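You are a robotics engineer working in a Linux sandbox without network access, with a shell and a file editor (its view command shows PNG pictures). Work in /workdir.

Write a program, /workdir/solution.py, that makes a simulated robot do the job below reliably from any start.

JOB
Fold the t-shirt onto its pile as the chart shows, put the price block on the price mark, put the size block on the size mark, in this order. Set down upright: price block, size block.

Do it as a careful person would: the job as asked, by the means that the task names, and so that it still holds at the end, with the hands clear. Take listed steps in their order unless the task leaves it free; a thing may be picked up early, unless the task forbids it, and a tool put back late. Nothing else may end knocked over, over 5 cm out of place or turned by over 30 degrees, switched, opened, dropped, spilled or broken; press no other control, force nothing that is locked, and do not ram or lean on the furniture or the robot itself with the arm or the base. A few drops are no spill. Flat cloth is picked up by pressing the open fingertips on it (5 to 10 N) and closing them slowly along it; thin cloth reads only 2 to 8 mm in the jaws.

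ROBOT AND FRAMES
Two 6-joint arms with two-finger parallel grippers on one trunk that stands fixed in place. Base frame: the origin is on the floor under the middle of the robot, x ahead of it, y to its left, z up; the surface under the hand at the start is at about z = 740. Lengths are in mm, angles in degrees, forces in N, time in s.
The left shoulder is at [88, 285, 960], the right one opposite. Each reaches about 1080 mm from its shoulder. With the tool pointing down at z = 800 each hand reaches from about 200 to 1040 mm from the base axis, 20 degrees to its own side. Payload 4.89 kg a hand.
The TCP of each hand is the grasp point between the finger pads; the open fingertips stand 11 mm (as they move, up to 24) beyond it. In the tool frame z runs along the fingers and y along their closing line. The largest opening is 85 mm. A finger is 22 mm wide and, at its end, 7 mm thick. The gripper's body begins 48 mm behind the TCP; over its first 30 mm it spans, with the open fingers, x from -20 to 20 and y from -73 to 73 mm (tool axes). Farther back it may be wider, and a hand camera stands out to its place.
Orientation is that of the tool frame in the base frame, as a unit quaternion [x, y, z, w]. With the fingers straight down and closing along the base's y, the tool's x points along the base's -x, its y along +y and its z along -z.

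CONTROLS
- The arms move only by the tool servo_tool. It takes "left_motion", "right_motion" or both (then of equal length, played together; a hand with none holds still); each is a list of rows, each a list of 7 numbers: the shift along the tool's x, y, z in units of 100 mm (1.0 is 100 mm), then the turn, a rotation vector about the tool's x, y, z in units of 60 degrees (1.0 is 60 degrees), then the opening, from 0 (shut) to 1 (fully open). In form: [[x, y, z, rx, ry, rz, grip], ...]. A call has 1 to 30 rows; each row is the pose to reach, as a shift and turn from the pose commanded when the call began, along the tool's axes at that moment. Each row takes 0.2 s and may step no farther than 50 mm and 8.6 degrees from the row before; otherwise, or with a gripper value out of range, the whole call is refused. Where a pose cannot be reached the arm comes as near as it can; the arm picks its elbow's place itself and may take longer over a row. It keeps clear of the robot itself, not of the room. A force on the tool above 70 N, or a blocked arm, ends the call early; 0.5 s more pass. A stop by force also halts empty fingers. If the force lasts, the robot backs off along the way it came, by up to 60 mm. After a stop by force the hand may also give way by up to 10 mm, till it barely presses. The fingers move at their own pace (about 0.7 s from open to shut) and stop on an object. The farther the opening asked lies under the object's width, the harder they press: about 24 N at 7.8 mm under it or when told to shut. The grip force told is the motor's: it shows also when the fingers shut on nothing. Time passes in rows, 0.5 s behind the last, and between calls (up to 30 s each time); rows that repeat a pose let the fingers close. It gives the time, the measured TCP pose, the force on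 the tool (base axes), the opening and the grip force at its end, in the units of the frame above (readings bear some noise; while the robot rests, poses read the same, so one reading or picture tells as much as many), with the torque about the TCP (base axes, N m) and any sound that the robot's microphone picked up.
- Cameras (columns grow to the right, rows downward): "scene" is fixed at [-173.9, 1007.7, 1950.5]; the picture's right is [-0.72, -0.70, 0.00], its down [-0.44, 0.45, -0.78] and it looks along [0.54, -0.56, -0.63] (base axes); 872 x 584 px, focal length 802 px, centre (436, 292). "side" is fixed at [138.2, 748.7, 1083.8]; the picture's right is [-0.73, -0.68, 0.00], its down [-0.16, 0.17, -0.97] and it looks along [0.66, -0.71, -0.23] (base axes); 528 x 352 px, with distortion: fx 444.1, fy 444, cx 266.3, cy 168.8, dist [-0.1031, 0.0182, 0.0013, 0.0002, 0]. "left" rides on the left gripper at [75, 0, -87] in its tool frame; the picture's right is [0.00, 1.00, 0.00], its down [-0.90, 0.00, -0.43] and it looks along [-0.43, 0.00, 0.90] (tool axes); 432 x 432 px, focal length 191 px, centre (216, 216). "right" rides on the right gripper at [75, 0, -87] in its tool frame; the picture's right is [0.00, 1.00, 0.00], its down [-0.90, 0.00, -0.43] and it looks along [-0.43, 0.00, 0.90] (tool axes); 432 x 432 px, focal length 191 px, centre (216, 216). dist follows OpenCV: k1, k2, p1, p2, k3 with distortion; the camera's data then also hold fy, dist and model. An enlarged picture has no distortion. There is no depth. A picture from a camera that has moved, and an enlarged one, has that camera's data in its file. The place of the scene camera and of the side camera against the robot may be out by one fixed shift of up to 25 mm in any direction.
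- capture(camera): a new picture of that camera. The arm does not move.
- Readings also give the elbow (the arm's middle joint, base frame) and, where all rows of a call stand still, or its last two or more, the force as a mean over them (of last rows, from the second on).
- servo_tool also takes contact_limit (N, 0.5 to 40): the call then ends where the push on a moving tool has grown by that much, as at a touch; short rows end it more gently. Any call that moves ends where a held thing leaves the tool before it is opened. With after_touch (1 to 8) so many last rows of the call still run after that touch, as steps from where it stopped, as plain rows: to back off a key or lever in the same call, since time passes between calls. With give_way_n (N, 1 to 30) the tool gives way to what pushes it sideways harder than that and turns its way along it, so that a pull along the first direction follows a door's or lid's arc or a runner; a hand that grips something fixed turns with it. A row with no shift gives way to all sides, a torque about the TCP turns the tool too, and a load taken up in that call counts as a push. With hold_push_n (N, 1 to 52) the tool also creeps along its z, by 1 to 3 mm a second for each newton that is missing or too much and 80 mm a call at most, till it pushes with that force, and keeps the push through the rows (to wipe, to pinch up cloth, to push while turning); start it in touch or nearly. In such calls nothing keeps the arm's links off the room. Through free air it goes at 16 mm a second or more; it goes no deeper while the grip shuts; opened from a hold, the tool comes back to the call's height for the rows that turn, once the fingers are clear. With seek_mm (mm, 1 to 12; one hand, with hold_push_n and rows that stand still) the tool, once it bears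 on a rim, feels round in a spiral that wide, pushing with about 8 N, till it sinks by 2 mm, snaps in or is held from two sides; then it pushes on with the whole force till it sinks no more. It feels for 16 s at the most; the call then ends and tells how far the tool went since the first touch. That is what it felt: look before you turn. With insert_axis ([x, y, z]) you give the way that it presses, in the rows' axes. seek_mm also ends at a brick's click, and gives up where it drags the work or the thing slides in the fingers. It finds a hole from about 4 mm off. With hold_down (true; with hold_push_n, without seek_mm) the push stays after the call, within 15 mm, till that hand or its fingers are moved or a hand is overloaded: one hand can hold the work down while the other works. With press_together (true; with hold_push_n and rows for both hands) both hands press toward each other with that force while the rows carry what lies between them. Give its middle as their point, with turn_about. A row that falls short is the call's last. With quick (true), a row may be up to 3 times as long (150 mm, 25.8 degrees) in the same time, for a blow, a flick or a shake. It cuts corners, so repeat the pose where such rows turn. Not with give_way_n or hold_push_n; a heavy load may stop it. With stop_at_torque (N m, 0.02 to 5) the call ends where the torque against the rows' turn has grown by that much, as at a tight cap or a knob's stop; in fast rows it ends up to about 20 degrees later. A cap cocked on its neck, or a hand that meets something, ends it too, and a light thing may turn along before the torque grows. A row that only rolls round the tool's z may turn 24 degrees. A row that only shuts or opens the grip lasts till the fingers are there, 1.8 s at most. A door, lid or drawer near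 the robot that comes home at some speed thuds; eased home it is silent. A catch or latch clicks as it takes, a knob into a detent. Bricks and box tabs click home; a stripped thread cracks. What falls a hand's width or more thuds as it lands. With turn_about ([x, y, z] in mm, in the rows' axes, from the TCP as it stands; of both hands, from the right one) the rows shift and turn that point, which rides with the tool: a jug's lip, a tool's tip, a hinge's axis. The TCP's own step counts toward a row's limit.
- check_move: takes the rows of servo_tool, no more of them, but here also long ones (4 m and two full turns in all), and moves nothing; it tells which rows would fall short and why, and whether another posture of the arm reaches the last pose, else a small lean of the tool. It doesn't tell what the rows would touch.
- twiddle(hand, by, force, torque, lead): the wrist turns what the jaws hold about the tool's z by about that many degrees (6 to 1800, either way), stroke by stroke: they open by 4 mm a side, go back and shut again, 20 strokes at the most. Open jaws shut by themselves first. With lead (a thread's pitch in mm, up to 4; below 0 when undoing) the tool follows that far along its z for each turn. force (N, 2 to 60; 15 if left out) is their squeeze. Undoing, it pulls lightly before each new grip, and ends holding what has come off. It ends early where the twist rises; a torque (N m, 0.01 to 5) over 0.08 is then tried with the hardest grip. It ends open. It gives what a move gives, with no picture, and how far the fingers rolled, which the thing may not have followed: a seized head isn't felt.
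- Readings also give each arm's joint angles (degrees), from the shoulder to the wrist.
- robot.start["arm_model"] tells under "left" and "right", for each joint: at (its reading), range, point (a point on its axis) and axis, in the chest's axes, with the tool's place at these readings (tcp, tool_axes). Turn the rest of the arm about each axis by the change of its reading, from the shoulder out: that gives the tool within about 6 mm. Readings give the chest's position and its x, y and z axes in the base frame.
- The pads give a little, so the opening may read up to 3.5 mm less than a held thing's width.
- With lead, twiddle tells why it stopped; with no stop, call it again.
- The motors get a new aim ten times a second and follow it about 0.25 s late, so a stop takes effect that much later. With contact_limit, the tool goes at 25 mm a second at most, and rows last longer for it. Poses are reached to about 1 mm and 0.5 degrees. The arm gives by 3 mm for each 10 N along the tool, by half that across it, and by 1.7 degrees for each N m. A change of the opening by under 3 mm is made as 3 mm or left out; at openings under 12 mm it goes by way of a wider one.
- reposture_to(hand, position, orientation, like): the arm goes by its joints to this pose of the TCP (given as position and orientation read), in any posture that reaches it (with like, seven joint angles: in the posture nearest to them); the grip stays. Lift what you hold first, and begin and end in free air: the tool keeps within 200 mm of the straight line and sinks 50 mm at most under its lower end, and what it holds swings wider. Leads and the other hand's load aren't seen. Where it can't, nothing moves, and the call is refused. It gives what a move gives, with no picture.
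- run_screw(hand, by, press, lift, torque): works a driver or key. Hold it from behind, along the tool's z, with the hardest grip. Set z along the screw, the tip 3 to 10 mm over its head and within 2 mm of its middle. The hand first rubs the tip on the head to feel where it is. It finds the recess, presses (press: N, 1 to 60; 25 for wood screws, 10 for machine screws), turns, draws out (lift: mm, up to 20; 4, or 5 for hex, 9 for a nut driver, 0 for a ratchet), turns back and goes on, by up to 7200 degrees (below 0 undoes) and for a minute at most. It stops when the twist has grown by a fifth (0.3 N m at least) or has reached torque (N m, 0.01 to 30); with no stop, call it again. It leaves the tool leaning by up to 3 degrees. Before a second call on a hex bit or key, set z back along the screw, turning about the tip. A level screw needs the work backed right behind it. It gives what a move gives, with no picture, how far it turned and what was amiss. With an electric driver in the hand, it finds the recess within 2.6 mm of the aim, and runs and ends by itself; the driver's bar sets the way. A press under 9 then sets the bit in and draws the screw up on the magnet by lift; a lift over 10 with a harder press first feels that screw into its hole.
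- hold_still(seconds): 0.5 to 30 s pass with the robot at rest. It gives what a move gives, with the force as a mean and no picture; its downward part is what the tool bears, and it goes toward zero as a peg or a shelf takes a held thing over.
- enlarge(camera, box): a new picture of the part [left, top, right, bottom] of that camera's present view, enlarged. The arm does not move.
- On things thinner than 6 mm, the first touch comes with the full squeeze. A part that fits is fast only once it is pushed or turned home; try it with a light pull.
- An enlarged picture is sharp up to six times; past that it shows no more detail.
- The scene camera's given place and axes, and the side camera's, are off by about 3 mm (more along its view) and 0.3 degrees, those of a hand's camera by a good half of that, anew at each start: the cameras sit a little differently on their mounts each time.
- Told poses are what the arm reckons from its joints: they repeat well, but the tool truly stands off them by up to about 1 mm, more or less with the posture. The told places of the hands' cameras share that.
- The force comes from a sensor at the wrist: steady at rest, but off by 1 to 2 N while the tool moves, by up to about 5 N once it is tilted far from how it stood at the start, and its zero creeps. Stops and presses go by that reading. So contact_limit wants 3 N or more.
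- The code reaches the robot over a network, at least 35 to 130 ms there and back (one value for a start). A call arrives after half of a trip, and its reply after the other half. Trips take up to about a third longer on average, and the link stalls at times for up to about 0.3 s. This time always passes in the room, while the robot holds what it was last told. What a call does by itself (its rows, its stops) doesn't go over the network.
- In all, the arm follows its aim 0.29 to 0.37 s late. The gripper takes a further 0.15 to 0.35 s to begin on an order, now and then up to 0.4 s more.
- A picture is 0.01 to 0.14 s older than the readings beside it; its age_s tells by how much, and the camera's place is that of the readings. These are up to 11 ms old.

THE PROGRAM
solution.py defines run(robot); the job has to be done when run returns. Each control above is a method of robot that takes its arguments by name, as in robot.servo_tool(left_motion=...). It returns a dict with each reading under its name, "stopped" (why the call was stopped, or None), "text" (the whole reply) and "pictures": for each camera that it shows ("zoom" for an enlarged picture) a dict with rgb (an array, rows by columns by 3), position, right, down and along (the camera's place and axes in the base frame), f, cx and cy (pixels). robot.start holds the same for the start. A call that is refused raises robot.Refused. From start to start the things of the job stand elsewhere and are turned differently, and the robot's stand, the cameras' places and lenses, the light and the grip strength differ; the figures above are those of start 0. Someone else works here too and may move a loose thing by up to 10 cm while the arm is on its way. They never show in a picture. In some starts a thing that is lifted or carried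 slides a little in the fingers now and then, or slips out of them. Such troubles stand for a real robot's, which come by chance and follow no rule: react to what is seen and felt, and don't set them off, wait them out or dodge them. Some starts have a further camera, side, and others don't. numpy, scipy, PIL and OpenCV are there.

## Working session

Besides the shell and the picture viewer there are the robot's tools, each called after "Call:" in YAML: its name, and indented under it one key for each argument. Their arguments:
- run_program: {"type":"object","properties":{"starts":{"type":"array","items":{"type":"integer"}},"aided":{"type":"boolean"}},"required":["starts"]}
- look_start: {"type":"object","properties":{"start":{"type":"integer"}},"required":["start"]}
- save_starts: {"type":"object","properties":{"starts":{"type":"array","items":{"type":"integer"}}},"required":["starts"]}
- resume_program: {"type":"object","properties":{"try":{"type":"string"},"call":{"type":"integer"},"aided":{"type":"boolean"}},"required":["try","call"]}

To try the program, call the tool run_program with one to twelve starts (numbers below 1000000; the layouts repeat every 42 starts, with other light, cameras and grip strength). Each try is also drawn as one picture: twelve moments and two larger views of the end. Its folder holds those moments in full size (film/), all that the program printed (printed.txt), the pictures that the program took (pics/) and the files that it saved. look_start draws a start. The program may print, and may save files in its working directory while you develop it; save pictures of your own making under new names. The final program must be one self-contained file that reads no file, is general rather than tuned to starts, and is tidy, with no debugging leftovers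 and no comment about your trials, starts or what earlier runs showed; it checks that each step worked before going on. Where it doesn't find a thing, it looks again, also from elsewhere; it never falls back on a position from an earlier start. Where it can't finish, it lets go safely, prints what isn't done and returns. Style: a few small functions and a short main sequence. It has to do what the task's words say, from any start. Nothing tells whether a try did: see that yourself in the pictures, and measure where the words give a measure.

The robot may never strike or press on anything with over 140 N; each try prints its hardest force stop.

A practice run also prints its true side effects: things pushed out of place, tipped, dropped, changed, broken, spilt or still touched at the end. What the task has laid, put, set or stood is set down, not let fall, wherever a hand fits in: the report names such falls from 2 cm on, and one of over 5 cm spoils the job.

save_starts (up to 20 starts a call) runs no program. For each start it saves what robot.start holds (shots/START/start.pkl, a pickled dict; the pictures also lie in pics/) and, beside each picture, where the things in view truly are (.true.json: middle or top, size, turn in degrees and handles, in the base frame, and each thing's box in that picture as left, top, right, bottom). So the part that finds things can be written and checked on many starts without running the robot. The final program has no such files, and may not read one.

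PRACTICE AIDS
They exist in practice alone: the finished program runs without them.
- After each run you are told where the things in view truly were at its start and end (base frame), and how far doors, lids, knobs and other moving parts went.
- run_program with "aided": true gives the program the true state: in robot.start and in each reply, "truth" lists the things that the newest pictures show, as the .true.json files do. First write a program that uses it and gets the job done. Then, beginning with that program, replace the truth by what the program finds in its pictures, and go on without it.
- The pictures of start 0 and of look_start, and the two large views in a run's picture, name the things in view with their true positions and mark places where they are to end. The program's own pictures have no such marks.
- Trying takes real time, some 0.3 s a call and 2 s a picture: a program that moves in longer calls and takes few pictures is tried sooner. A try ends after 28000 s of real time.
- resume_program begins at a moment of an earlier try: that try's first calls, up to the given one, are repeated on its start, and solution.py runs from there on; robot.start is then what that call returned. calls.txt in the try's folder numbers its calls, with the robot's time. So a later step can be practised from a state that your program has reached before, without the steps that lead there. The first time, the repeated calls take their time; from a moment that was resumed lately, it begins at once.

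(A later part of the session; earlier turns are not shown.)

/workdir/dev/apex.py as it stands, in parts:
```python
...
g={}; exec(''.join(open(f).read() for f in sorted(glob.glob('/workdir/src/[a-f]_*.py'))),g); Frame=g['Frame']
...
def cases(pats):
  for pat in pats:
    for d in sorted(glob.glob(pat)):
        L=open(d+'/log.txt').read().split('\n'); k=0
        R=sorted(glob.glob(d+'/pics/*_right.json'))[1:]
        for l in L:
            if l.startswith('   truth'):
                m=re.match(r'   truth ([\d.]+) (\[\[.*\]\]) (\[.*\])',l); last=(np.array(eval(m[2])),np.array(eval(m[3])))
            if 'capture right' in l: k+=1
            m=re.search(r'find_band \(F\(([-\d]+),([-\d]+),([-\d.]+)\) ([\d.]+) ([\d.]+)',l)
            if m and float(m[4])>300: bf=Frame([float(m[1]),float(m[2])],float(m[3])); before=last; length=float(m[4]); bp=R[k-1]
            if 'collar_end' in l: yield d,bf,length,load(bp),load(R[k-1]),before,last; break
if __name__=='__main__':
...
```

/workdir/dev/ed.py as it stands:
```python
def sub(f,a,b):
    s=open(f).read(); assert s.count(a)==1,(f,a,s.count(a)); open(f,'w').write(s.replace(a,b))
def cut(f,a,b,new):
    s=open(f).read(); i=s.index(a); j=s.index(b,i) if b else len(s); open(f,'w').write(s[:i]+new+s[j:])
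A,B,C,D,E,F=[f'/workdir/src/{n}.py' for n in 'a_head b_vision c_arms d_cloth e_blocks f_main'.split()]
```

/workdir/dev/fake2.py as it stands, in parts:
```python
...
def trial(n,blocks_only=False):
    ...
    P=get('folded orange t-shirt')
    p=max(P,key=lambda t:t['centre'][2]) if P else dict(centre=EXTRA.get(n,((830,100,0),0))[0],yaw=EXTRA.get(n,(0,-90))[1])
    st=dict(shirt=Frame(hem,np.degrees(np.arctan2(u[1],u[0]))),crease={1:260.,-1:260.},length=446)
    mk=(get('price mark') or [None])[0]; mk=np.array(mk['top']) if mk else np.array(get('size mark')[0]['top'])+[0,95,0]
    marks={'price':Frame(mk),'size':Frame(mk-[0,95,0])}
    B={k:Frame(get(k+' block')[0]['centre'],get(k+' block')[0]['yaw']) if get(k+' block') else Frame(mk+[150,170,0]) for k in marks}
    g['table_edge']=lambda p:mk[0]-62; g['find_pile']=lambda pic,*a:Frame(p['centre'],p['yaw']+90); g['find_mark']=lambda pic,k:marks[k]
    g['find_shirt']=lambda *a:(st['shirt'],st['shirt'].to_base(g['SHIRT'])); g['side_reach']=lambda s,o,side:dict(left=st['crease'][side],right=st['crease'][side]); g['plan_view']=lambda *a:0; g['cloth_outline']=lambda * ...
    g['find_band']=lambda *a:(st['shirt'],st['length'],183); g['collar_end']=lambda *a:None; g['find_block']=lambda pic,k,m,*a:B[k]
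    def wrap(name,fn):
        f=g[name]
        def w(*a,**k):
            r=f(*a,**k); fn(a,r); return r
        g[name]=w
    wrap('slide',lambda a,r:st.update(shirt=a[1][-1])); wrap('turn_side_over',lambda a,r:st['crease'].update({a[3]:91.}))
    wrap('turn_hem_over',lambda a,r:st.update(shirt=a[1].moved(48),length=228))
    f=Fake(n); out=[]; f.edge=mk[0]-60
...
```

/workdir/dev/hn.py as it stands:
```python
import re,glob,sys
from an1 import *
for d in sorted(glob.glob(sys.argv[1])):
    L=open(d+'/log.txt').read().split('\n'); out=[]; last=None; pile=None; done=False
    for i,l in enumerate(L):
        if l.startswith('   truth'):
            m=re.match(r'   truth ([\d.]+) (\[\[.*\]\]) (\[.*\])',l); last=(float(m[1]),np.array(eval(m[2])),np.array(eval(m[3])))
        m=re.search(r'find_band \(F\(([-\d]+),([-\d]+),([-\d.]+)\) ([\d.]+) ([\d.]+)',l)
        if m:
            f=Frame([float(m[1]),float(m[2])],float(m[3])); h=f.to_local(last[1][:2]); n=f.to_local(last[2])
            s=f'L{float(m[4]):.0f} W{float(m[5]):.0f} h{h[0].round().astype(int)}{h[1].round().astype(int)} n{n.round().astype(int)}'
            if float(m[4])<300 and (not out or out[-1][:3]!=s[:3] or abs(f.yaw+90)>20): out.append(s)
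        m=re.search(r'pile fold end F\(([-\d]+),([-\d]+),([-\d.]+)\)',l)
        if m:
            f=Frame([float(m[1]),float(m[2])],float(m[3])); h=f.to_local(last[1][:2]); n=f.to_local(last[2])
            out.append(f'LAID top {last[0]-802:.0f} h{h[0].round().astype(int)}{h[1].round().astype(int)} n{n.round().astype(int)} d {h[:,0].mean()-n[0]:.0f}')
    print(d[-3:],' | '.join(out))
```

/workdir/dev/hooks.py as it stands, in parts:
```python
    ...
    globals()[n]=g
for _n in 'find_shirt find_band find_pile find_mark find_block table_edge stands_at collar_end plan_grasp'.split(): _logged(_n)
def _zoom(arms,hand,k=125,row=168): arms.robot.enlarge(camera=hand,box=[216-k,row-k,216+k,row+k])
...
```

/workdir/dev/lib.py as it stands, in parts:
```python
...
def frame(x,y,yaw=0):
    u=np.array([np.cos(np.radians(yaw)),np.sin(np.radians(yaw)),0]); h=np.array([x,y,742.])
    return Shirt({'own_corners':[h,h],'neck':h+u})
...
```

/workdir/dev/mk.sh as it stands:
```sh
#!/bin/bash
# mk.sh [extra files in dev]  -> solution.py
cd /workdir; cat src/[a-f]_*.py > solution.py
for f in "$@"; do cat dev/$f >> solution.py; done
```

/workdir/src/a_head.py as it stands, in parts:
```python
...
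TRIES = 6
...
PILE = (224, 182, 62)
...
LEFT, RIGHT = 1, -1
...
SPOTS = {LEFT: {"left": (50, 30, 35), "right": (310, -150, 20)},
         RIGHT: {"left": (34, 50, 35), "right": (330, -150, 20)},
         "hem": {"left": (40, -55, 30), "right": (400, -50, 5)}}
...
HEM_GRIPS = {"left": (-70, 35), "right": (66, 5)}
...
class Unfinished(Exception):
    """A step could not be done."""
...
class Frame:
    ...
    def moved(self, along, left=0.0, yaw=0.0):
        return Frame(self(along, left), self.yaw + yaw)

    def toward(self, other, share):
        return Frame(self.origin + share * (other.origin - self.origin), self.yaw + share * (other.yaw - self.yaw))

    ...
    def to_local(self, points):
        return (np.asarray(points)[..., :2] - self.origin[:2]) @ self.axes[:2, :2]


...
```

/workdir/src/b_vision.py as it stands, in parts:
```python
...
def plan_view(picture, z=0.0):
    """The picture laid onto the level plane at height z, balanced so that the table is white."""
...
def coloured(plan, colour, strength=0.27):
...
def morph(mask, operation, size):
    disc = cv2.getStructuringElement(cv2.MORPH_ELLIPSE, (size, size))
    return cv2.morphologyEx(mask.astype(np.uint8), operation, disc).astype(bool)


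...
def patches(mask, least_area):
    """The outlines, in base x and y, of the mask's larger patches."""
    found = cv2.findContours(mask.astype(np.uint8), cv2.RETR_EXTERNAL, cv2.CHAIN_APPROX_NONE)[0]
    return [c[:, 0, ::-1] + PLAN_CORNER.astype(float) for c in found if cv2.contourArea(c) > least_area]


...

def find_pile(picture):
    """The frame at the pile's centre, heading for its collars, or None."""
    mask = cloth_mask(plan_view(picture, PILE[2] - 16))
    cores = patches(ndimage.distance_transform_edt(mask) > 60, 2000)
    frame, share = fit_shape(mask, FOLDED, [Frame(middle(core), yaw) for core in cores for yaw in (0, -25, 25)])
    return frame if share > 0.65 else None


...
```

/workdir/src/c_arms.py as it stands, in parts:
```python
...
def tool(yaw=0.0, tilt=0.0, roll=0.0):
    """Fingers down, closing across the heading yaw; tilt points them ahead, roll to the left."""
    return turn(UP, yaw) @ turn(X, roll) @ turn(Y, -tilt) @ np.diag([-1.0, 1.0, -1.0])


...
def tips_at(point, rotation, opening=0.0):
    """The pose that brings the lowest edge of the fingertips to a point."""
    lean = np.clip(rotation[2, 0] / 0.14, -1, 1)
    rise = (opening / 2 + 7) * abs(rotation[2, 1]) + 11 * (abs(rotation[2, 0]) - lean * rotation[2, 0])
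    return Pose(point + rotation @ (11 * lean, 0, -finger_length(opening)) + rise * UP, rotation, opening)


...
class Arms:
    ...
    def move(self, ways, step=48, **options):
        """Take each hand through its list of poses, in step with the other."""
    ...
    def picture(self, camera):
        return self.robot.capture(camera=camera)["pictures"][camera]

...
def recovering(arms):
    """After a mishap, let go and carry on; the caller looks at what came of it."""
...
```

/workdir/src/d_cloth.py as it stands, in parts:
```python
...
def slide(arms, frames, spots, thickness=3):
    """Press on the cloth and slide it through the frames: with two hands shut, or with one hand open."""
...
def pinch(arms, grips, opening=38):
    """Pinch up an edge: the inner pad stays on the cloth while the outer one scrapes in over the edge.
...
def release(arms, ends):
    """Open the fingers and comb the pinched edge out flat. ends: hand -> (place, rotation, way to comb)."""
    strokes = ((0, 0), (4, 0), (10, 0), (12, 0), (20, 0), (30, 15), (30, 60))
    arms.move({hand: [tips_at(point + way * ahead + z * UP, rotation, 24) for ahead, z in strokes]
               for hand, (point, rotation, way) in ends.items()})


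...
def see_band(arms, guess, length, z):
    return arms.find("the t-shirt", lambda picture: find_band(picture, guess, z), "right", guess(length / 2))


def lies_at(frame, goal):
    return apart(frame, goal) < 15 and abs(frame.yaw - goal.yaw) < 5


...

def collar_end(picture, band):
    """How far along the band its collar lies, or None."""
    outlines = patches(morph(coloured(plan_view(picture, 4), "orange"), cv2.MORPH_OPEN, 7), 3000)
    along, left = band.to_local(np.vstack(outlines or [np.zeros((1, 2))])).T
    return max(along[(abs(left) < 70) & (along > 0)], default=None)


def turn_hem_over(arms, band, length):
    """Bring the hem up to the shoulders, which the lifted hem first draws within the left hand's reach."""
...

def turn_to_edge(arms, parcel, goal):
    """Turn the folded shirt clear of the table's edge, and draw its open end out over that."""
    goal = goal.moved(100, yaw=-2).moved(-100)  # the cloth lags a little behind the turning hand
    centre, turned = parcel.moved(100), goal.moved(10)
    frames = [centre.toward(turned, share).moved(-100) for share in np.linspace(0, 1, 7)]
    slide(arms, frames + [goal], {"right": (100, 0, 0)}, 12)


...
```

```bash
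cd /workdir/dev; cat > /tmp/e.py <<'EOF'
from ed import *
s=open(D).read()
a=s.index('def collar_end('); b=s.index('def turn_to_edge(')
s=s[:a]+'''def turn_hem_over(arms, band, length, width):
    """Bring the hem up to the shoulders, which the lifted hem first draws within the left hand's reach."""
    def carry(steps):
        arms.move({hand: [tips_at(frame(0, left, z), tool(frame.yaw + 90, tilt, roll)) for frame, z, roll in steps]
                   for hand, (left, tilt) in HEM_GRIPS.items()})

    depth, short, z_end, roll_end = 26, 43, 25, -15
    start, collar = band.moved(depth), band.moved(band.origin[1] + 375)
    top, apex = collar.moved(-290), collar.moved(-(length + short) / 2)
    pinch(arms, {hand: (start(0, left), band.yaw + 90, tilt, LEFT) for hand, (left, tilt) in HEM_GRIPS.items()})
    carry([(start.toward(top, t), 6 + 224 * np.sin(t * np.pi / 2), 0) for t in np.linspace(0, 1, 9)[1:]])
    carry([(top.toward(apex, t), 230 - 70 * t * t, 0) for t in np.linspace(0, 1, 6)[1:]])
    end = (find_collar(arms.picture("right"), collar, width) or collar).moved(-short - depth)
    carry([(apex.toward(end, np.sin(t * np.pi / 2)), z_end + (160 - z_end) * np.cos(t * np.pi / 2) * (1 - 0.3 * t),
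            roll_end * t) for t in np.linspace(0, 1, 11)[1:]])
    release(arms, {hand: (end(0, left, z_end), tool(end.yaw + 90, tilt, roll_end), end.axes @ X)
                   for hand, (left, tilt) in HEM_GRIPS.items()})


def fold_hem(arms, band, goal):
    """Slide the band to the goal, where both hands reach its hem, and fold it in half."""
    band, length, width = see_band(arms, band, 440, 6)
    for _ in range(TRIES):
        with recovering(arms):
            if lies_at(band, goal):
                turn_hem_over(arms, band, length, width)
            else:
                slide(arms, [band, goal], SPOTS["hem"])
        band, length, width = see_band(arms, goal, 440, 6)
        if length < PILE[0] + 45:
            return band
    raise Unfinished("the hem would not fold up")


'''+s[b:]
open(D,'w').write(s)
sub(B,'''def find_pile(picture):''','''def find_collar(picture, guess, width):
    """The frame at the collar end of a band, of which only that end and the left side need show; or None.

    A band that has drifted aside has also turned that way.
    """
    outlines = patches(morph(coloured(plan_view(picture, 4), "orange"), cv2.MORPH_OPEN, 7), 3000)
    along, left = guess.to_local(np.vstack([np.zeros((0, 2)), *outlines])).T
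    end = max(along[abs(left) < 70], default=np.inf)
    side = left[(abs(left - width / 2) < 40) & (abs(along - end + 70) < 40)]
    if abs(end) > 70 or len(side) < 40:
        return None
    aside = np.median(side) + 1 - width / 2
    return guess.moved(end - 70, aside, aside / 8).moved(70)


def find_pile(picture):''')
EOF
python3 - < /tmp/e.py; sed -i 's/stands_at collar_end/stands_at find_collar/' hooks.py; sed -i "s/g\['collar_end'\]/g['find_collar']/" fake2.py; sed -i "s/'collar_end' in l/('collar_end' in l or 'find_collar' in l)/" lat.py apex.py
cat > apex3.py <<'EOF'
from apex import *
for d,bf,length,bp,p,before,last in cases(sys.argv[1:]):
    band,length,width=g['find_band'](bp,bf,6); c=band.moved(band.origin[1]+375); f=g['find_collar'](p,c,width)
    print(d[-3:],c.to_local(f.origin).round(1),round(f.yaw-c.yaw,1),'neck',f.to_local(last[1]).round(1),'before',band.to_local(before[1])[1].round(1))
EOF
python3 apex3.py '../runs/049*' '../runs/048*'; ./mk.sh hooks.py; LIM=32 python3 fake2.py 0 4 25
```

```text
261 [-3.5 10.5] 1.1 neck [-19.5   5.5] before 1.3
294 [-10.5   9.6] 1.0 neck [-17.6   4.6] before 4.8
295 [-17.2   7. ] 0.8 neck [-12.8 -11.5] before -9.5
296 [-14.3  -0.1] -0.0 neck [-12.5 -11.2] before -11.5
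297 [ -5.5 -13.2] -1.4 neck [-13.3   1.2] before 0.3
298 [ -6.9 -13.6] -1.5 neck [-13.8   3.8] before -2.5
299 [-15.6  -1.5] -0.2 neck [-12.1 -11.8] before -12.7
300 [-10.6  10.6] 1.1 neck [-12.5   1.2] before 3.1
301 [-6.4 -4.8] -0.5 neck [-12.4  -6.2] before -7.4
302 [-6.3  4.5] 0.5 neck [-9.7 -3.4] before -3.9
307 [-8.6 19.7] 2.1 neck [-18.1 -16.9] before -13.1
319 [-8.5 -5.6] -0.6 neck [-13.3  -5.1] before -5.7
252 [-4.8 -0.3] -0.0 neck [-10.9 -10.2] before -7.2
254 [-13.2   6.9] 0.7 neck [-12.8  -4. ] before -3.7
256 [ -7.4 -12.8] -1.4 neck [-7.4 -3. ] before -6.0
260 [-3.6  4.6] 0.5 neck [-18.4  -0.4] before -4.7
261 [-1.2 10.3] 1.1 neck [-17.9   9.1] before 6.8
264 [-11.6  10.3] 1.1 neck [-15.5  -3.5] before -3.0
265 [-7.3  6.4] 0.7 neck [-15.8 -19.5] before -16.5
267 [-19.5   9.8] 1.1 neck [-11.7 -12.1] before -10.2
270 [-11.1   0.8] 0.1 neck [-14.8  -7.9] before -10.0
274 [-8.9 -7. ] -0.8 neck [-12.9  -1.6] before -5.7
276 [-6.3  7.7] 0.8 neck [-16.8  -2.9] before -4.2
277 [-5.9 22.5] 2.4 neck [-18.3   1. ] before 2.3
start 0 time 183 calls 108 pile [790.0, 176.0] 11.0 edge 587.0 | price across (270, 10) off [0. 0.] yaw -270.0 z 0x44 max 6 n 17 minx 57 | size across (270, 10) off [0. 0.] yaw -270.0 z 12x44 max 44 n 35 minx 42
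start 4 time 184 calls 108 pile [880.0, 131.0] 4.0 edge 637.0 | price across (0, 10) off [0. 0.] yaw 90.0 z 0x44 max 6 n 8 minx 54 | size across (0, 10) off [0. 0.] yaw -90.0 z 10x44 max 44 n 30 minx 60
start 25 time 177 calls 107 pile [796.0, 1.0] 3.0 edge 587.0 | price across (90, 10) off [0. 0.] yaw -90.0 z 0x44 max 6 n 15 minx 53 | size across (270, 10) off [0. 0.] yaw -270.0 z 12x44 max 44 n 27 minx 42
```

Call:
run_program:
  starts: [403,380,387,378,391,381,382,397,393,384,400,402]
  aided: true

```text
start 403: the program ran to its end; ended at 225 s after 123 calls; force stops 0; side effects: none; picture: runs/052_start403/film.png
truly, at the start (base frame, mm): orange t-shirt middle [837.0, -364.0, 742.0], its own corners (two of the hem, then the upper outer ends) [[619.0, -547.0, 742.0], [594.0, -215.0, 742.0], [933.0, -103.0, 743.0], [971.0, -607.0, 743.0]], the middle of its top edge [1039.0, -348.0, 742.0], 100% lying open; price block middle [643.0, 263.0, 757.0], turned -48.0 degrees; price mark top [647.0, 90.0, 740.0], turned -90.0 degrees; size block middle [732.0, 179.0, 757.0], turned 91.0 degrees; size mark top [647.0, -5.0, 740.0], turned -90.0 degrees; folded orange t-shirt middle [796.0, 1.0, 792.0], turned -87.0 degrees; folded orange t-shirt middle [809.0, 3.0, 771.0], turned -86.0 degrees; folded orange t-shirt middle [802.0, 6.0, 750.0], turned -88.0 degrees
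truly, at the end (base frame, mm): orange t-shirt middle [794.0, 1.0, 813.0], its own corners (two of the hem, then the upper outer ends) [[902.0, 34.0, 813.0], [913.0, -27.0, 812.0], [796.0, 50.0, 816.0], [826.0, -50.0, 812.0]], the middle of its top edge [893.0, 4.0, 809.0], 28% lying open; price block middle [647.0, 92.0, 757.0], turned -90.0 degrees; price mark top [647.0, 90.0, 740.0], turned -90.0 degrees; size block middle [646.0, -3.0, 757.0], turned 90.0 degrees; size mark top [647.0, -5.0, 740.0], turned -90.0 degrees; folded orange t-shirt middle [796.0, 1.0, 792.0], turned -87.0 degrees; folded orange t-shirt middle [809.0, 3.0, 771.0], turned -86.0 degrees; folded orange t-shirt middle [802.0, 6.0, 750.0], turned -88.0 degrees

start 380: the program ran to its end; ended at 237 s after 134 calls; force stops 0; side effects: none; picture: runs/052_start380/film.png
truly, at the start (base frame, mm): orange t-shirt middle [867.0, -300.0, 742.0], its own corners (two of the hem, then the upper outer ends) [[634.0, -465.0, 742.0], [637.0, -132.0, 742.0], [984.0, -49.0, 743.0], [980.0, -554.0, 743.0]], the middle of its top edge [1070.0, -302.0, 742.0], 100% lying open; price block middle [702.0, 196.0, 757.0], turned -77.0 degrees; price mark top [647.0, 140.0, 740.0], turned -90.0 degrees; size block middle [765.0, 307.0, 757.0], turned 42.0 degrees; size mark top [647.0, 45.0, 740.0], turned -90.0 degrees; folded orange t-shirt middle [878.0, 70.0, 792.0], turned -89.0 degrees; folded orange t-shirt middle [891.0, 70.0, 771.0], turned -88.0 degrees; folded orange t-shirt middle [882.0, 73.0, 750.0], turned -91.0 degrees
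truly, at the end (base frame, mm): orange t-shirt middle [869.0, 73.0, 814.0], its own corners (two of the hem, then the upper outer ends) [[984.0, 111.0, 816.0], [980.0, 40.0, 812.0], [865.0, 121.0, 816.0], [887.0, 15.0, 811.0]], the middle of its top edge [970.0, 78.0, 808.0], 28% lying open; price block middle [646.0, 143.0, 757.0], turned -90.0 degrees; price mark top [647.0, 140.0, 740.0], turned -90.0 degrees; size block middle [646.0, 46.0, 757.0], turned 90.0 degrees; size mark top [647.0, 45.0, 740.0], turned -90.0 degrees; folded orange t-shirt middle [878.0, 70.0, 792.0], turned -89.0 degrees; folded orange t-shirt middle [891.0, 70.0, 771.0], turned -88.0 degrees; folded orange t-shirt middle [882.0, 73.0, 750.0], turned -91.0 degrees

start 387: the program ran to its end; ended at 223 s after 125 calls; force stops 0; side effects: none; picture: runs/052_start387/film.png
truly, at the start (base frame, mm): orange t-shirt middle [848.0, -278.0, 742.0], its own corners (two of the hem, then the upper outer ends) [[612.0, -439.0, 742.0], [621.0, -106.0, 742.0], [969.0, -29.0, 743.0], [957.0, -534.0, 743.0]], the middle of its top edge [1051.0, -284.0, 742.0], 100% lying open; price block middle [643.0, 261.0, 757.0], turned -13.0 degrees; price mark top [647.0, 190.0, 740.0], turned -90.0 degrees; size block middle [786.0, 299.0, 757.0], turned -68.0 degrees; size mark top [647.0, 95.0, 740.0], turned -90.0 degrees
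truly, at the end (base frame, mm): orange t-shirt middle [881.0, 117.0, 814.0], its own corners (two of the hem, then the upper outer ends) [[986.0, 152.0, 820.0], [995.0, 106.0, 813.0], [877.0, 157.0, 816.0], [902.0, 60.0, 811.0]], the middle of its top edge [982.0, 133.0, 811.0], 26% lying open; price block middle [649.0, 192.0, 757.0], turned -90.0 degrees; price mark top [647.0, 190.0, 740.0], turned -90.0 degrees; size block middle [650.0, 95.0, 757.0], turned -90.0 degrees; size mark top [647.0, 95.0, 740.0], turned -90.0 degrees; folded orange t-shirt middle [892.0, 118.0, 792.0], turned -83.0 degrees; folded orange t-shirt middle [904.0, 123.0, 771.0], turned -81.0 degrees; folded orange t-shirt middle [897.0, 127.0, 750.0], turned -84.0 degrees

start 378: the program ran to its end; ended at 228 s after 123 calls; force stops 0; side effects: none; picture: runs/052_start378/film.png
truly, at the start (base frame, mm): orange t-shirt middle [866.0, -223.0, 742.0], its own corners (two of the hem, then the upper outer ends) [[636.0, -393.0, 742.0], [633.0, -60.0, 742.0], [978.0, 30.0, 743.0], [984.0, -474.0, 743.0]], the middle of its top edge [1069.0, -221.0, 742.0], 100% lying open; price block middle [665.0, 371.0, 757.0], turned 94.0 degrees; price mark top [647.0, 240.0, 740.0], turned -90.0 degrees; size block middle [803.0, 378.0, 757.0], turned 112.0 degrees; size mark top [647.0, 145.0, 740.0], turned -90.0 degrees; folded orange t-shirt middle [790.0, 176.0, 792.0], turned -79.0 degrees; folded orange t-shirt middle [801.0, 182.0, 771.0], turned -78.0 degrees; folded orange t-shirt middle [795.0, 186.0, 750.0], turned -80.0 degrees
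truly, at the end (base frame, mm): orange t-shirt middle [796.0, 172.0, 813.0], its own corners (two of the hem, then the upper outer ends) [[884.0, 237.0, 812.0], [905.0, 176.0, 813.0], [782.0, 218.0, 815.0], [843.0, 133.0, 812.0]], the middle of its top edge [901.0, 197.0, 811.0], 28% lying open; price block middle [649.0, 240.0, 757.0], turned 89.0 degrees; price mark top [647.0, 240.0, 740.0], turned -90.0 degrees; size block middle [649.0, 145.0, 757.0], turned 91.0 degrees; size mark top [647.0, 145.0, 740.0], turned -90.0 degrees; folded orange t-shirt middle [790.0, 176.0, 792.0], turned -79.0 degrees; folded orange t-shirt middle [801.0, 182.0, 771.0], turned -78.0 degrees; folded orange t-shirt middle [795.0, 186.0, 750.0], turned -80.0 degrees; basket tray middle [545.0, -945.0, 978.0], turned 179.0 degrees

start 391: the program ran to its end; ended at 233 s after 124 calls; force stops 0; side effects: none; picture: runs/052_start391/film.png
truly, at the start (base frame, mm): orange t-shirt middle [846.0, -417.0, 742.0], its own corners (two of the hem, then the upper outer ends) [[606.0, -571.0, 742.0], [623.0, -238.0, 742.0], [974.0, -171.0, 743.0], [947.0, -675.0, 743.0]], the middle of its top edge [1048.0, -427.0, 742.0], 100% lying open; price block middle [787.0, 254.0, 757.0], turned 83.0 degrees; price mark top [647.0, 90.0, 740.0], turned -90.0 degrees; size block middle [718.0, 252.0, 757.0], turned -154.0 degrees; size mark top [647.0, -5.0, 740.0], turned -90.0 degrees; folded orange t-shirt middle [856.0, 72.0, 792.0], turned -113.0 degrees
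truly, at the end (base frame, mm): orange t-shirt middle [848.0, 78.0, 815.0], its own corners (two of the hem, then the upper outer ends) [[935.0, 72.0, 834.0], [931.0, 0.0, 818.0], [876.0, 102.0, 818.0], [826.0, 40.0, 812.0]], the middle of its top edge [938.0, 50.0, 831.0], 28% lying open; price block middle [650.0, 93.0, 757.0], turned 90.0 degrees; price mark top [647.0, 90.0, 740.0], turned -90.0 degrees; size block middle [648.0, -2.0, 757.0], turned -90.0 degrees; size mark top [647.0, -5.0, 740.0], turned -90.0 degrees; folded orange t-shirt middle [856.0, 72.0, 792.0], turned -113.0 degrees; folded orange t-shirt middle [863.0, 68.0, 771.0], turned -111.0 degrees; folded orange t-shirt middle [859.0, 77.0, 750.0], turned -114.0 degrees

start 381: the program ran to its end; ended at 230 s after 123 calls; force stops 0; side effects: none; picture: runs/052_start381/film.png
truly, at the start (base frame, mm): orange t-shirt middle [835.0, -262.0, 742.0], its own corners (two of the hem, then the upper outer ends) [[608.0, -434.0, 742.0], [600.0, -101.0, 742.0], [944.0, -7.0, 743.0], [956.0, -512.0, 743.0]], the middle of its top edge [1038.0, -257.0, 742.0], 100% lying open; price block middle [794.0, 312.0, 757.0], turned 150.0 degrees; price mark top [647.0, 190.0, 740.0], turned -90.0 degrees; size block middle [657.0, 362.0, 757.0], turned 30.0 degrees; size mark top [647.0, 95.0, 740.0], turned -90.0 degrees; folded orange t-shirt middle [827.0, 129.0, 792.0], turned -86.0 degrees; folded orange t-shirt middle [840.0, 131.0, 771.0], turned -85.0 degrees; folded orange t-shirt middle [834.0, 134.0, 750.0], turned -88.0 degrees
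truly, at the end (base frame, mm): orange t-shirt middle [819.0, 125.0, 814.0], its own corners (two of the hem, then the upper outer ends) [[926.0, 159.0, 813.0], [927.0, 99.0, 816.0], [820.0, 170.0, 815.0], [840.0, 71.0, 812.0]], the middle of its top edge [920.0, 142.0, 810.0], 27% lying open; price block middle [649.0, 192.0, 757.0], turned 90.0 degrees; price mark top [647.0, 190.0, 740.0], turned -90.0 degrees; size block middle [649.0, 91.0, 757.0], turned 90.0 degrees; size mark top [647.0, 95.0, 740.0], turned -90.0 degrees; folded orange t-shirt middle [827.0, 129.0, 792.0], turned -86.0 degrees; folded orange t-shirt middle [840.0, 131.0, 771.0], turned -85.0 degrees; folded orange t-shirt middle [834.0, 134.0, 750.0], turned -88.0 degrees

start 382: the program ran to its end; ended at 238 s after 125 calls; force stops 0; side effects: none; picture: runs/052_start382/film.png
truly, at the start (base frame, mm): orange t-shirt middle [897.0, -301.0, 742.0], its own corners (two of the hem, then the upper outer ends) [[668.0, -470.0, 742.0], [664.0, -137.0, 742.0], [1009.0, -47.0, 743.0], [1015.0, -552.0, 742.0]], the middle of its top edge [1100.0, -298.0, 742.0], 100% lying open; price block middle [694.0, 253.0, 757.0], turned 39.0 degrees; price mark top [697.0, 190.0, 740.0], turned -90.0 degrees; size block middle [800.0, 339.0, 757.0], turned -26.0 degrees; size mark top [697.0, 95.0, 740.0], turned -90.0 degrees; folded orange t-shirt middle [880.0, 132.0, 792.0], turned -86.0 degrees; folded orange t-shirt middle [892.0, 134.0, 771.0], turned -85.0 degrees; folded orange t-shirt middle [886.0, 137.0, 750.0], turned -88.0 degrees
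truly, at the end (base frame, mm): orange t-shirt middle [865.0, 134.0, 814.0], its own corners (two of the hem, then the upper outer ends) [[978.0, 170.0, 818.0], [986.0, 102.0, 814.0], [866.0, 182.0, 816.0], [893.0, 80.0, 813.0]], the middle of its top edge [965.0, 145.0, 812.0], 27% lying open; price block middle [696.0, 191.0, 757.0], turned 90.0 degrees; price mark top [697.0, 190.0, 740.0], turned -90.0 degrees; size block middle [695.0, 93.0, 757.0], turned -90.0 degrees; size mark top [697.0, 95.0, 740.0], turned -90.0 degrees; folded orange t-shirt middle [880.0, 132.0, 792.0], turned -86.0 degrees; folded orange t-shirt middle [892.0, 134.0, 771.0], turned -85.0 degrees; folded orange t-shirt middle [886.0, 137.0, 750.0], turned -88.0 degrees

start 397: the program ran to its end; ended at 240 s after 124 calls; force stops 0; side effects: none; picture: runs/052_start397/film.png
truly, at the start (base frame, mm): orange t-shirt middle [900.0, -289.0, 742.0], its own corners (two of the hem, then the upper outer ends) [[660.0, -442.0, 742.0], [678.0, -110.0, 742.0], [1028.0, -43.0, 743.0], [1001.0, -547.0, 743.0]], the middle of its top edge [1102.0, -300.0, 742.0], 100% lying open; price block middle [778.0, 309.0, 757.0], turned 155.0 degrees; price mark top [697.0, 190.0, 740.0], turned -90.0 degrees; size block middle [945.0, 307.0, 757.0], turned 119.0 degrees; size mark top [697.0, 95.0, 740.0], turned -90.0 degrees; folded orange t-shirt middle [805.0, 109.0, 792.0], turned -90.0 degrees; folded orange t-shirt middle [818.0, 108.0, 771.0], turned -89.0 degrees; folded orange t-shirt middle [809.0, 112.0, 750.0], turned -91.0 degrees
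truly, at the end (base frame, mm): orange t-shirt middle [814.0, 107.0, 813.0], its own corners (two of the hem, then the upper outer ends) [[922.0, 146.0, 814.0], [925.0, 87.0, 820.0], [811.0, 150.0, 821.0], [833.0, 72.0, 813.0]], the middle of its top edge [915.0, 112.0, 810.0], 28% lying open; price block middle [679.0, 192.0, 757.0], turned -90.0 degrees; price mark top [697.0, 190.0, 740.0], turned -90.0 degrees; size block middle [677.0, 94.0, 757.0], turned 90.0 degrees; size mark top [697.0, 95.0, 740.0], turned -90.0 degrees; folded orange t-shirt middle [806.0, 109.0, 792.0], turned -90.0 degrees; folded orange t-shirt middle [819.0, 108.0, 771.0], turned -89.0 degrees; folded orange t-shirt middle [810.0, 112.0, 750.0], turned -91.0 degrees

start 393: the program ran to its end; ended at 241 s after 124 calls; force stops 0; side effects: none; picture: runs/052_start393/film.png
truly, at the start (base frame, mm): orange t-shirt middle [889.0, -279.0, 742.0], its own corners (two of the hem, then the upper outer ends) [[644.0, -425.0, 742.0], [672.0, -94.0, 742.0], [1025.0, -37.0, 743.0], [982.0, -540.0, 743.0]], the middle of its top edge [1091.0, -296.0, 742.0], 100% lying open; price block middle [724.0, 400.0, 757.0], turned 2.0 degrees; price mark top [697.0, 240.0, 740.0], turned -90.0 degrees; size block middle [914.0, 409.0, 757.0], turned 70.0 degrees; size mark top [697.0, 145.0, 740.0], turned -90.0 degrees; folded orange t-shirt middle [837.0, 165.0, 792.0], turned -75.0 degrees
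truly, at the end (base frame, mm): orange t-shirt middle [839.0, 164.0, 815.0], its own corners (two of the hem, then the upper outer ends) [[934.0, 225.0, 816.0], [945.0, 170.0, 815.0], [832.0, 210.0, 816.0], [881.0, 124.0, 811.0]], the middle of its top edge [937.0, 192.0, 811.0], 26% lying open; price block middle [692.0, 247.0, 757.0], turned -90.0 degrees; price mark top [697.0, 240.0, 740.0], turned -90.0 degrees; size block middle [698.0, 147.0, 757.0], turned 105.0 degrees; size mark top [697.0, 145.0, 740.0], turned -90.0 degrees; folded orange t-shirt middle [837.0, 165.0, 792.0], turned -75.0 degrees; folded orange t-shirt middle [848.0, 168.0, 771.0], turned -74.0 degrees; folded orange t-shirt middle [841.0, 174.0, 750.0], turned -77.0 degrees; basket tray middle [595.0, -945.0, 978.0], turned 179.0 degrees

start 384: the program ran to its end; ended at 256 s after 133 calls; force stops 0; side effects: none; picture: runs/052_start384/film.png
truly, at the start (base frame, mm): orange t-shirt middle [840.0, -281.0, 742.0], its own corners (two of the hem, then the upper outer ends) [[616.0, -458.0, 742.0], [601.0, -125.0, 742.0], [943.0, -24.0, 743.0], [966.0, -528.0, 743.0]], the middle of its top edge [1043.0, -272.0, 742.0], 100% lying open; price block middle [666.0, 284.0, 757.0], turned -170.0 degrees; price mark top [647.0, 190.0, 740.0], turned -90.0 degrees; size block middle [775.0, 318.0, 757.0], turned 53.0 degrees; size mark top [647.0, 95.0, 740.0], turned -90.0 degrees
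truly, at the end (base frame, mm): orange t-shirt middle [850.0, 137.0, 814.0], its own corners (two of the hem, then the upper outer ends) [[943.0, 169.0, 817.0], [961.0, 122.0, 812.0], [854.0, 188.0, 819.0], [892.0, 84.0, 812.0]], the middle of its top edge [957.0, 158.0, 810.0], 27% lying open; price block middle [648.0, 190.0, 757.0], turned -90.0 degrees; price mark top [647.0, 190.0, 740.0], turned -90.0 degrees; size block middle [649.0, 95.0, 757.0], turned 90.0 degrees; size mark top [647.0, 95.0, 740.0], turned -90.0 degrees; folded orange t-shirt middle [860.0, 139.0, 792.0], turned -80.0 degrees; folded orange t-shirt middle [872.0, 144.0, 771.0], turned -79.0 degrees; folded orange t-shirt middle [865.0, 149.0, 750.0], turned -82.0 degrees

start 400: the program ran to its end; ended at 230 s after 123 calls; force stops 0; side effects: none; picture: runs/052_start400/film.png
truly, at the start (base frame, mm): orange t-shirt middle [850.0, -316.0, 742.0], its own corners (two of the hem, then the upper outer ends) [[607.0, -464.0, 742.0], [632.0, -132.0, 742.0], [983.0, -73.0, 743.0], [945.0, -576.0, 742.0]], the middle of its top edge [1052.0, -331.0, 742.0], 100% lying open; price block middle [648.0, 353.0, 757.0], turned -33.0 degrees; price mark top [647.0, 190.0, 740.0], turned -90.0 degrees; size block middle [807.0, 363.0, 757.0], turned -143.0 degrees; size mark top [647.0, 95.0, 740.0], turned -90.0 degrees; folded orange t-shirt middle [802.0, 150.0, 792.0], turned -78.0 degrees
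truly, at the end (base frame, mm): orange t-shirt middle [780.0, 147.0, 814.0], its own corners (two of the hem, then the upper outer ends) [[881.0, 193.0, 814.0], [891.0, 131.0, 816.0], [778.0, 191.0, 815.0], [807.0, 97.0, 814.0]], the middle of its top edge [883.0, 169.0, 810.0], 27% lying open; price block middle [648.0, 188.0, 757.0], turned -90.0 degrees; price mark top [647.0, 190.0, 740.0], turned -90.0 degrees; size block middle [647.0, 93.0, 757.0], turned -90.0 degrees; size mark top [647.0, 95.0, 740.0], turned -90.0 degrees; folded orange t-shirt middle [802.0, 150.0, 792.0], turned -78.0 degrees; folded orange t-shirt middle [814.0, 155.0, 771.0], turned -77.0 degrees; folded orange t-shirt middle [807.0, 160.0, 750.0], turned -80.0 degrees

start 402: the program ran to its end; ended at 252 s after 133 calls; force stops 0; side effects: none; picture: runs/052_start402/film.png
truly, at the start (base frame, mm): orange t-shirt middle [846.0, -288.0, 742.0], its own corners (two of the hem, then the upper outer ends) [[623.0, -466.0, 742.0], [606.0, -133.0, 742.0], [948.0, -30.0, 743.0], [973.0, -534.0, 743.0]], the middle of its top edge [1049.0, -278.0, 742.0], 100% lying open; price block middle [645.0, 279.0, 757.0], turned -133.0 degrees; price mark top [647.0, 190.0, 740.0], turned -90.0 degrees; size block middle [840.0, 340.0, 757.0], turned -61.0 degrees; size mark top [647.0, 95.0, 740.0], turned -90.0 degrees
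truly, at the end (base frame, mm): orange t-shirt middle [847.0, 162.0, 814.0], its own corners (two of the hem, then the upper outer ends) [[951.0, 198.0, 815.0], [953.0, 139.0, 812.0], [849.0, 207.0, 816.0], [870.0, 112.0, 812.0]], the middle of its top edge [954.0, 169.0, 810.0], 26% lying open; price block middle [648.0, 188.0, 757.0], turned -90.0 degrees; price mark top [647.0, 190.0, 740.0], turned -90.0 degrees; size block middle [650.0, 96.0, 757.0], turned -90.0 degrees; size mark top [647.0, 95.0, 740.0], turned -90.0 degrees; folded orange t-shirt middle [852.0, 165.0, 792.0], turned -85.0 degrees; folded orange t-shirt middle [864.0, 168.0, 771.0], turned -84.0 degrees; folded orange t-shirt middle [858.0, 171.0, 750.0], turned -87.0 degrees
```

```bash
cd /workdir/dev; cat ../runs/052*/printed.txt; python3 lat.py '../runs/052*'; python3 hn.py '../runs/052*' | sed 's/.*| L\(2[0-9]*\) W\(.*\)| LAID/L\1 W\2 LAID/'; python3 tv4.py '../runs/052*';  python3 scan.py '../runs/052*/scan*' >/dev/null
```

```text
052_start378 [ -4  -4  -1  -7 -14  -7  -6  -1  -3 -11]
052_start380 [ 0 -3 -1 14 15 14  1 -2  1  0]
052_start381 [ 2 -3  5 -3  6 -2  8 -2  2  8]
052_start382 [-3 -8  5 10 19 10  9 -2 -1  6]
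052_start384 [ 3 -9  0  4  8  4  3 -1 -2  0]
052_start387 [ 6 -2 -2  4 -1  5 -6  0  4 -3]
052_start391 [ -4 -14  -3  -8   2  -8  10   0  -5   4]
052_start393 [-6  1 -1 -1  1 -1  2 -1  1  2]
052_start397 [-1  5  5 -8 -3 -8  5 -2 -1  2]
052_start400 [ 5 -1  2 -6  0 -6  8 -4 -2  2]
052_start402 [-1 -3  2  1  3  1  2 -2 -2 -2]
052_start403 [-2 -4  0  4  5  4  1 -1 -1 -1]
band hem, band neck, apex dhem, apex dneck, rel dhem, rel dneck, by hem fold, by turning, by laying, total
[-0.6 -3.8  1.1  0.4  3.5  0.5  3.  -1.6 -0.7  0.7]
[3.5 4.7 2.8 6.8 8.  6.9 5.1 1.  2.3 4.6]
L220 W185 h[196 -32][202  29] n[209   6]  LAID top 33 h[216  40][224 -24] n[224  -3] d -4
L209 W181 h[200 -40][198  39] n[198  -2]  LAID top 32 h[222  37][216 -34] n[207   4] d 12
L214 W179 h[198 -26][196  39] n[197  -5]  LAID top 36 h[209  24][206 -36] n[202   8] d 6
L211 W175 h[202 -30][204  41] n[201  -6]  LAID top 32 h[216  30][219 -38] n[201   6] d 16
L220 W175 h[192 -11][196  35] n[209  -1]  LAID top 30 h[200  16][209 -34] n[212   2] d -7
L215 W174 h[202 -26][195  29] n[201   0]  LAID top 33 h[210  20][212 -27] n[203   1] d 8
L220 W187 h[206 -29][194  43] n[206 -13]  LAID top 45 h[186  26][209 -43] n[197   6] d 1
L215 W174 h[200 -25][194  27] n[200   7]  LAID top 36 h[222  31][218 -24] n[216  -1] d 4
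L214 W184 h[201 -32][201  36] n[201   5]  LAID top 32 h[229  36][232 -23] n[222   2] d 8
L214 W177 h[188 -29][197  42] n[199  -3]  LAID top 33 h[201  26][198 -37] n[198   2] d 1
L223 W178 h[200 -25][195  35] n[212   2]  LAID top 31 h[210  26][207 -33] n[211  -3] d -2
L215 W184 h[197 -25][200  35] n[202   3]  LAID top 31 h[215  26][222 -36] n[204  -4] d 14
378 miss [  7. -14.  10.   3.]
380 miss [-8.  2. -4. 11.]
381 miss [ 1. -8. -2.  2.]
382 miss [-2.  5. -9.  4.]
384 miss [ 0.  1. -6.  1.]
387 miss [-5.  0. -3.  1.]
391 miss [-6. -4. -3.  6.]
393 miss [ 4. -2.  6.  4.]
397 miss [  2. -14.  12.   5.]
400 miss [ -6.   1. -14.   6.]
402 miss [-0. -2.  1. -3.]
403 miss [-1. -1.  1.  6.]
```

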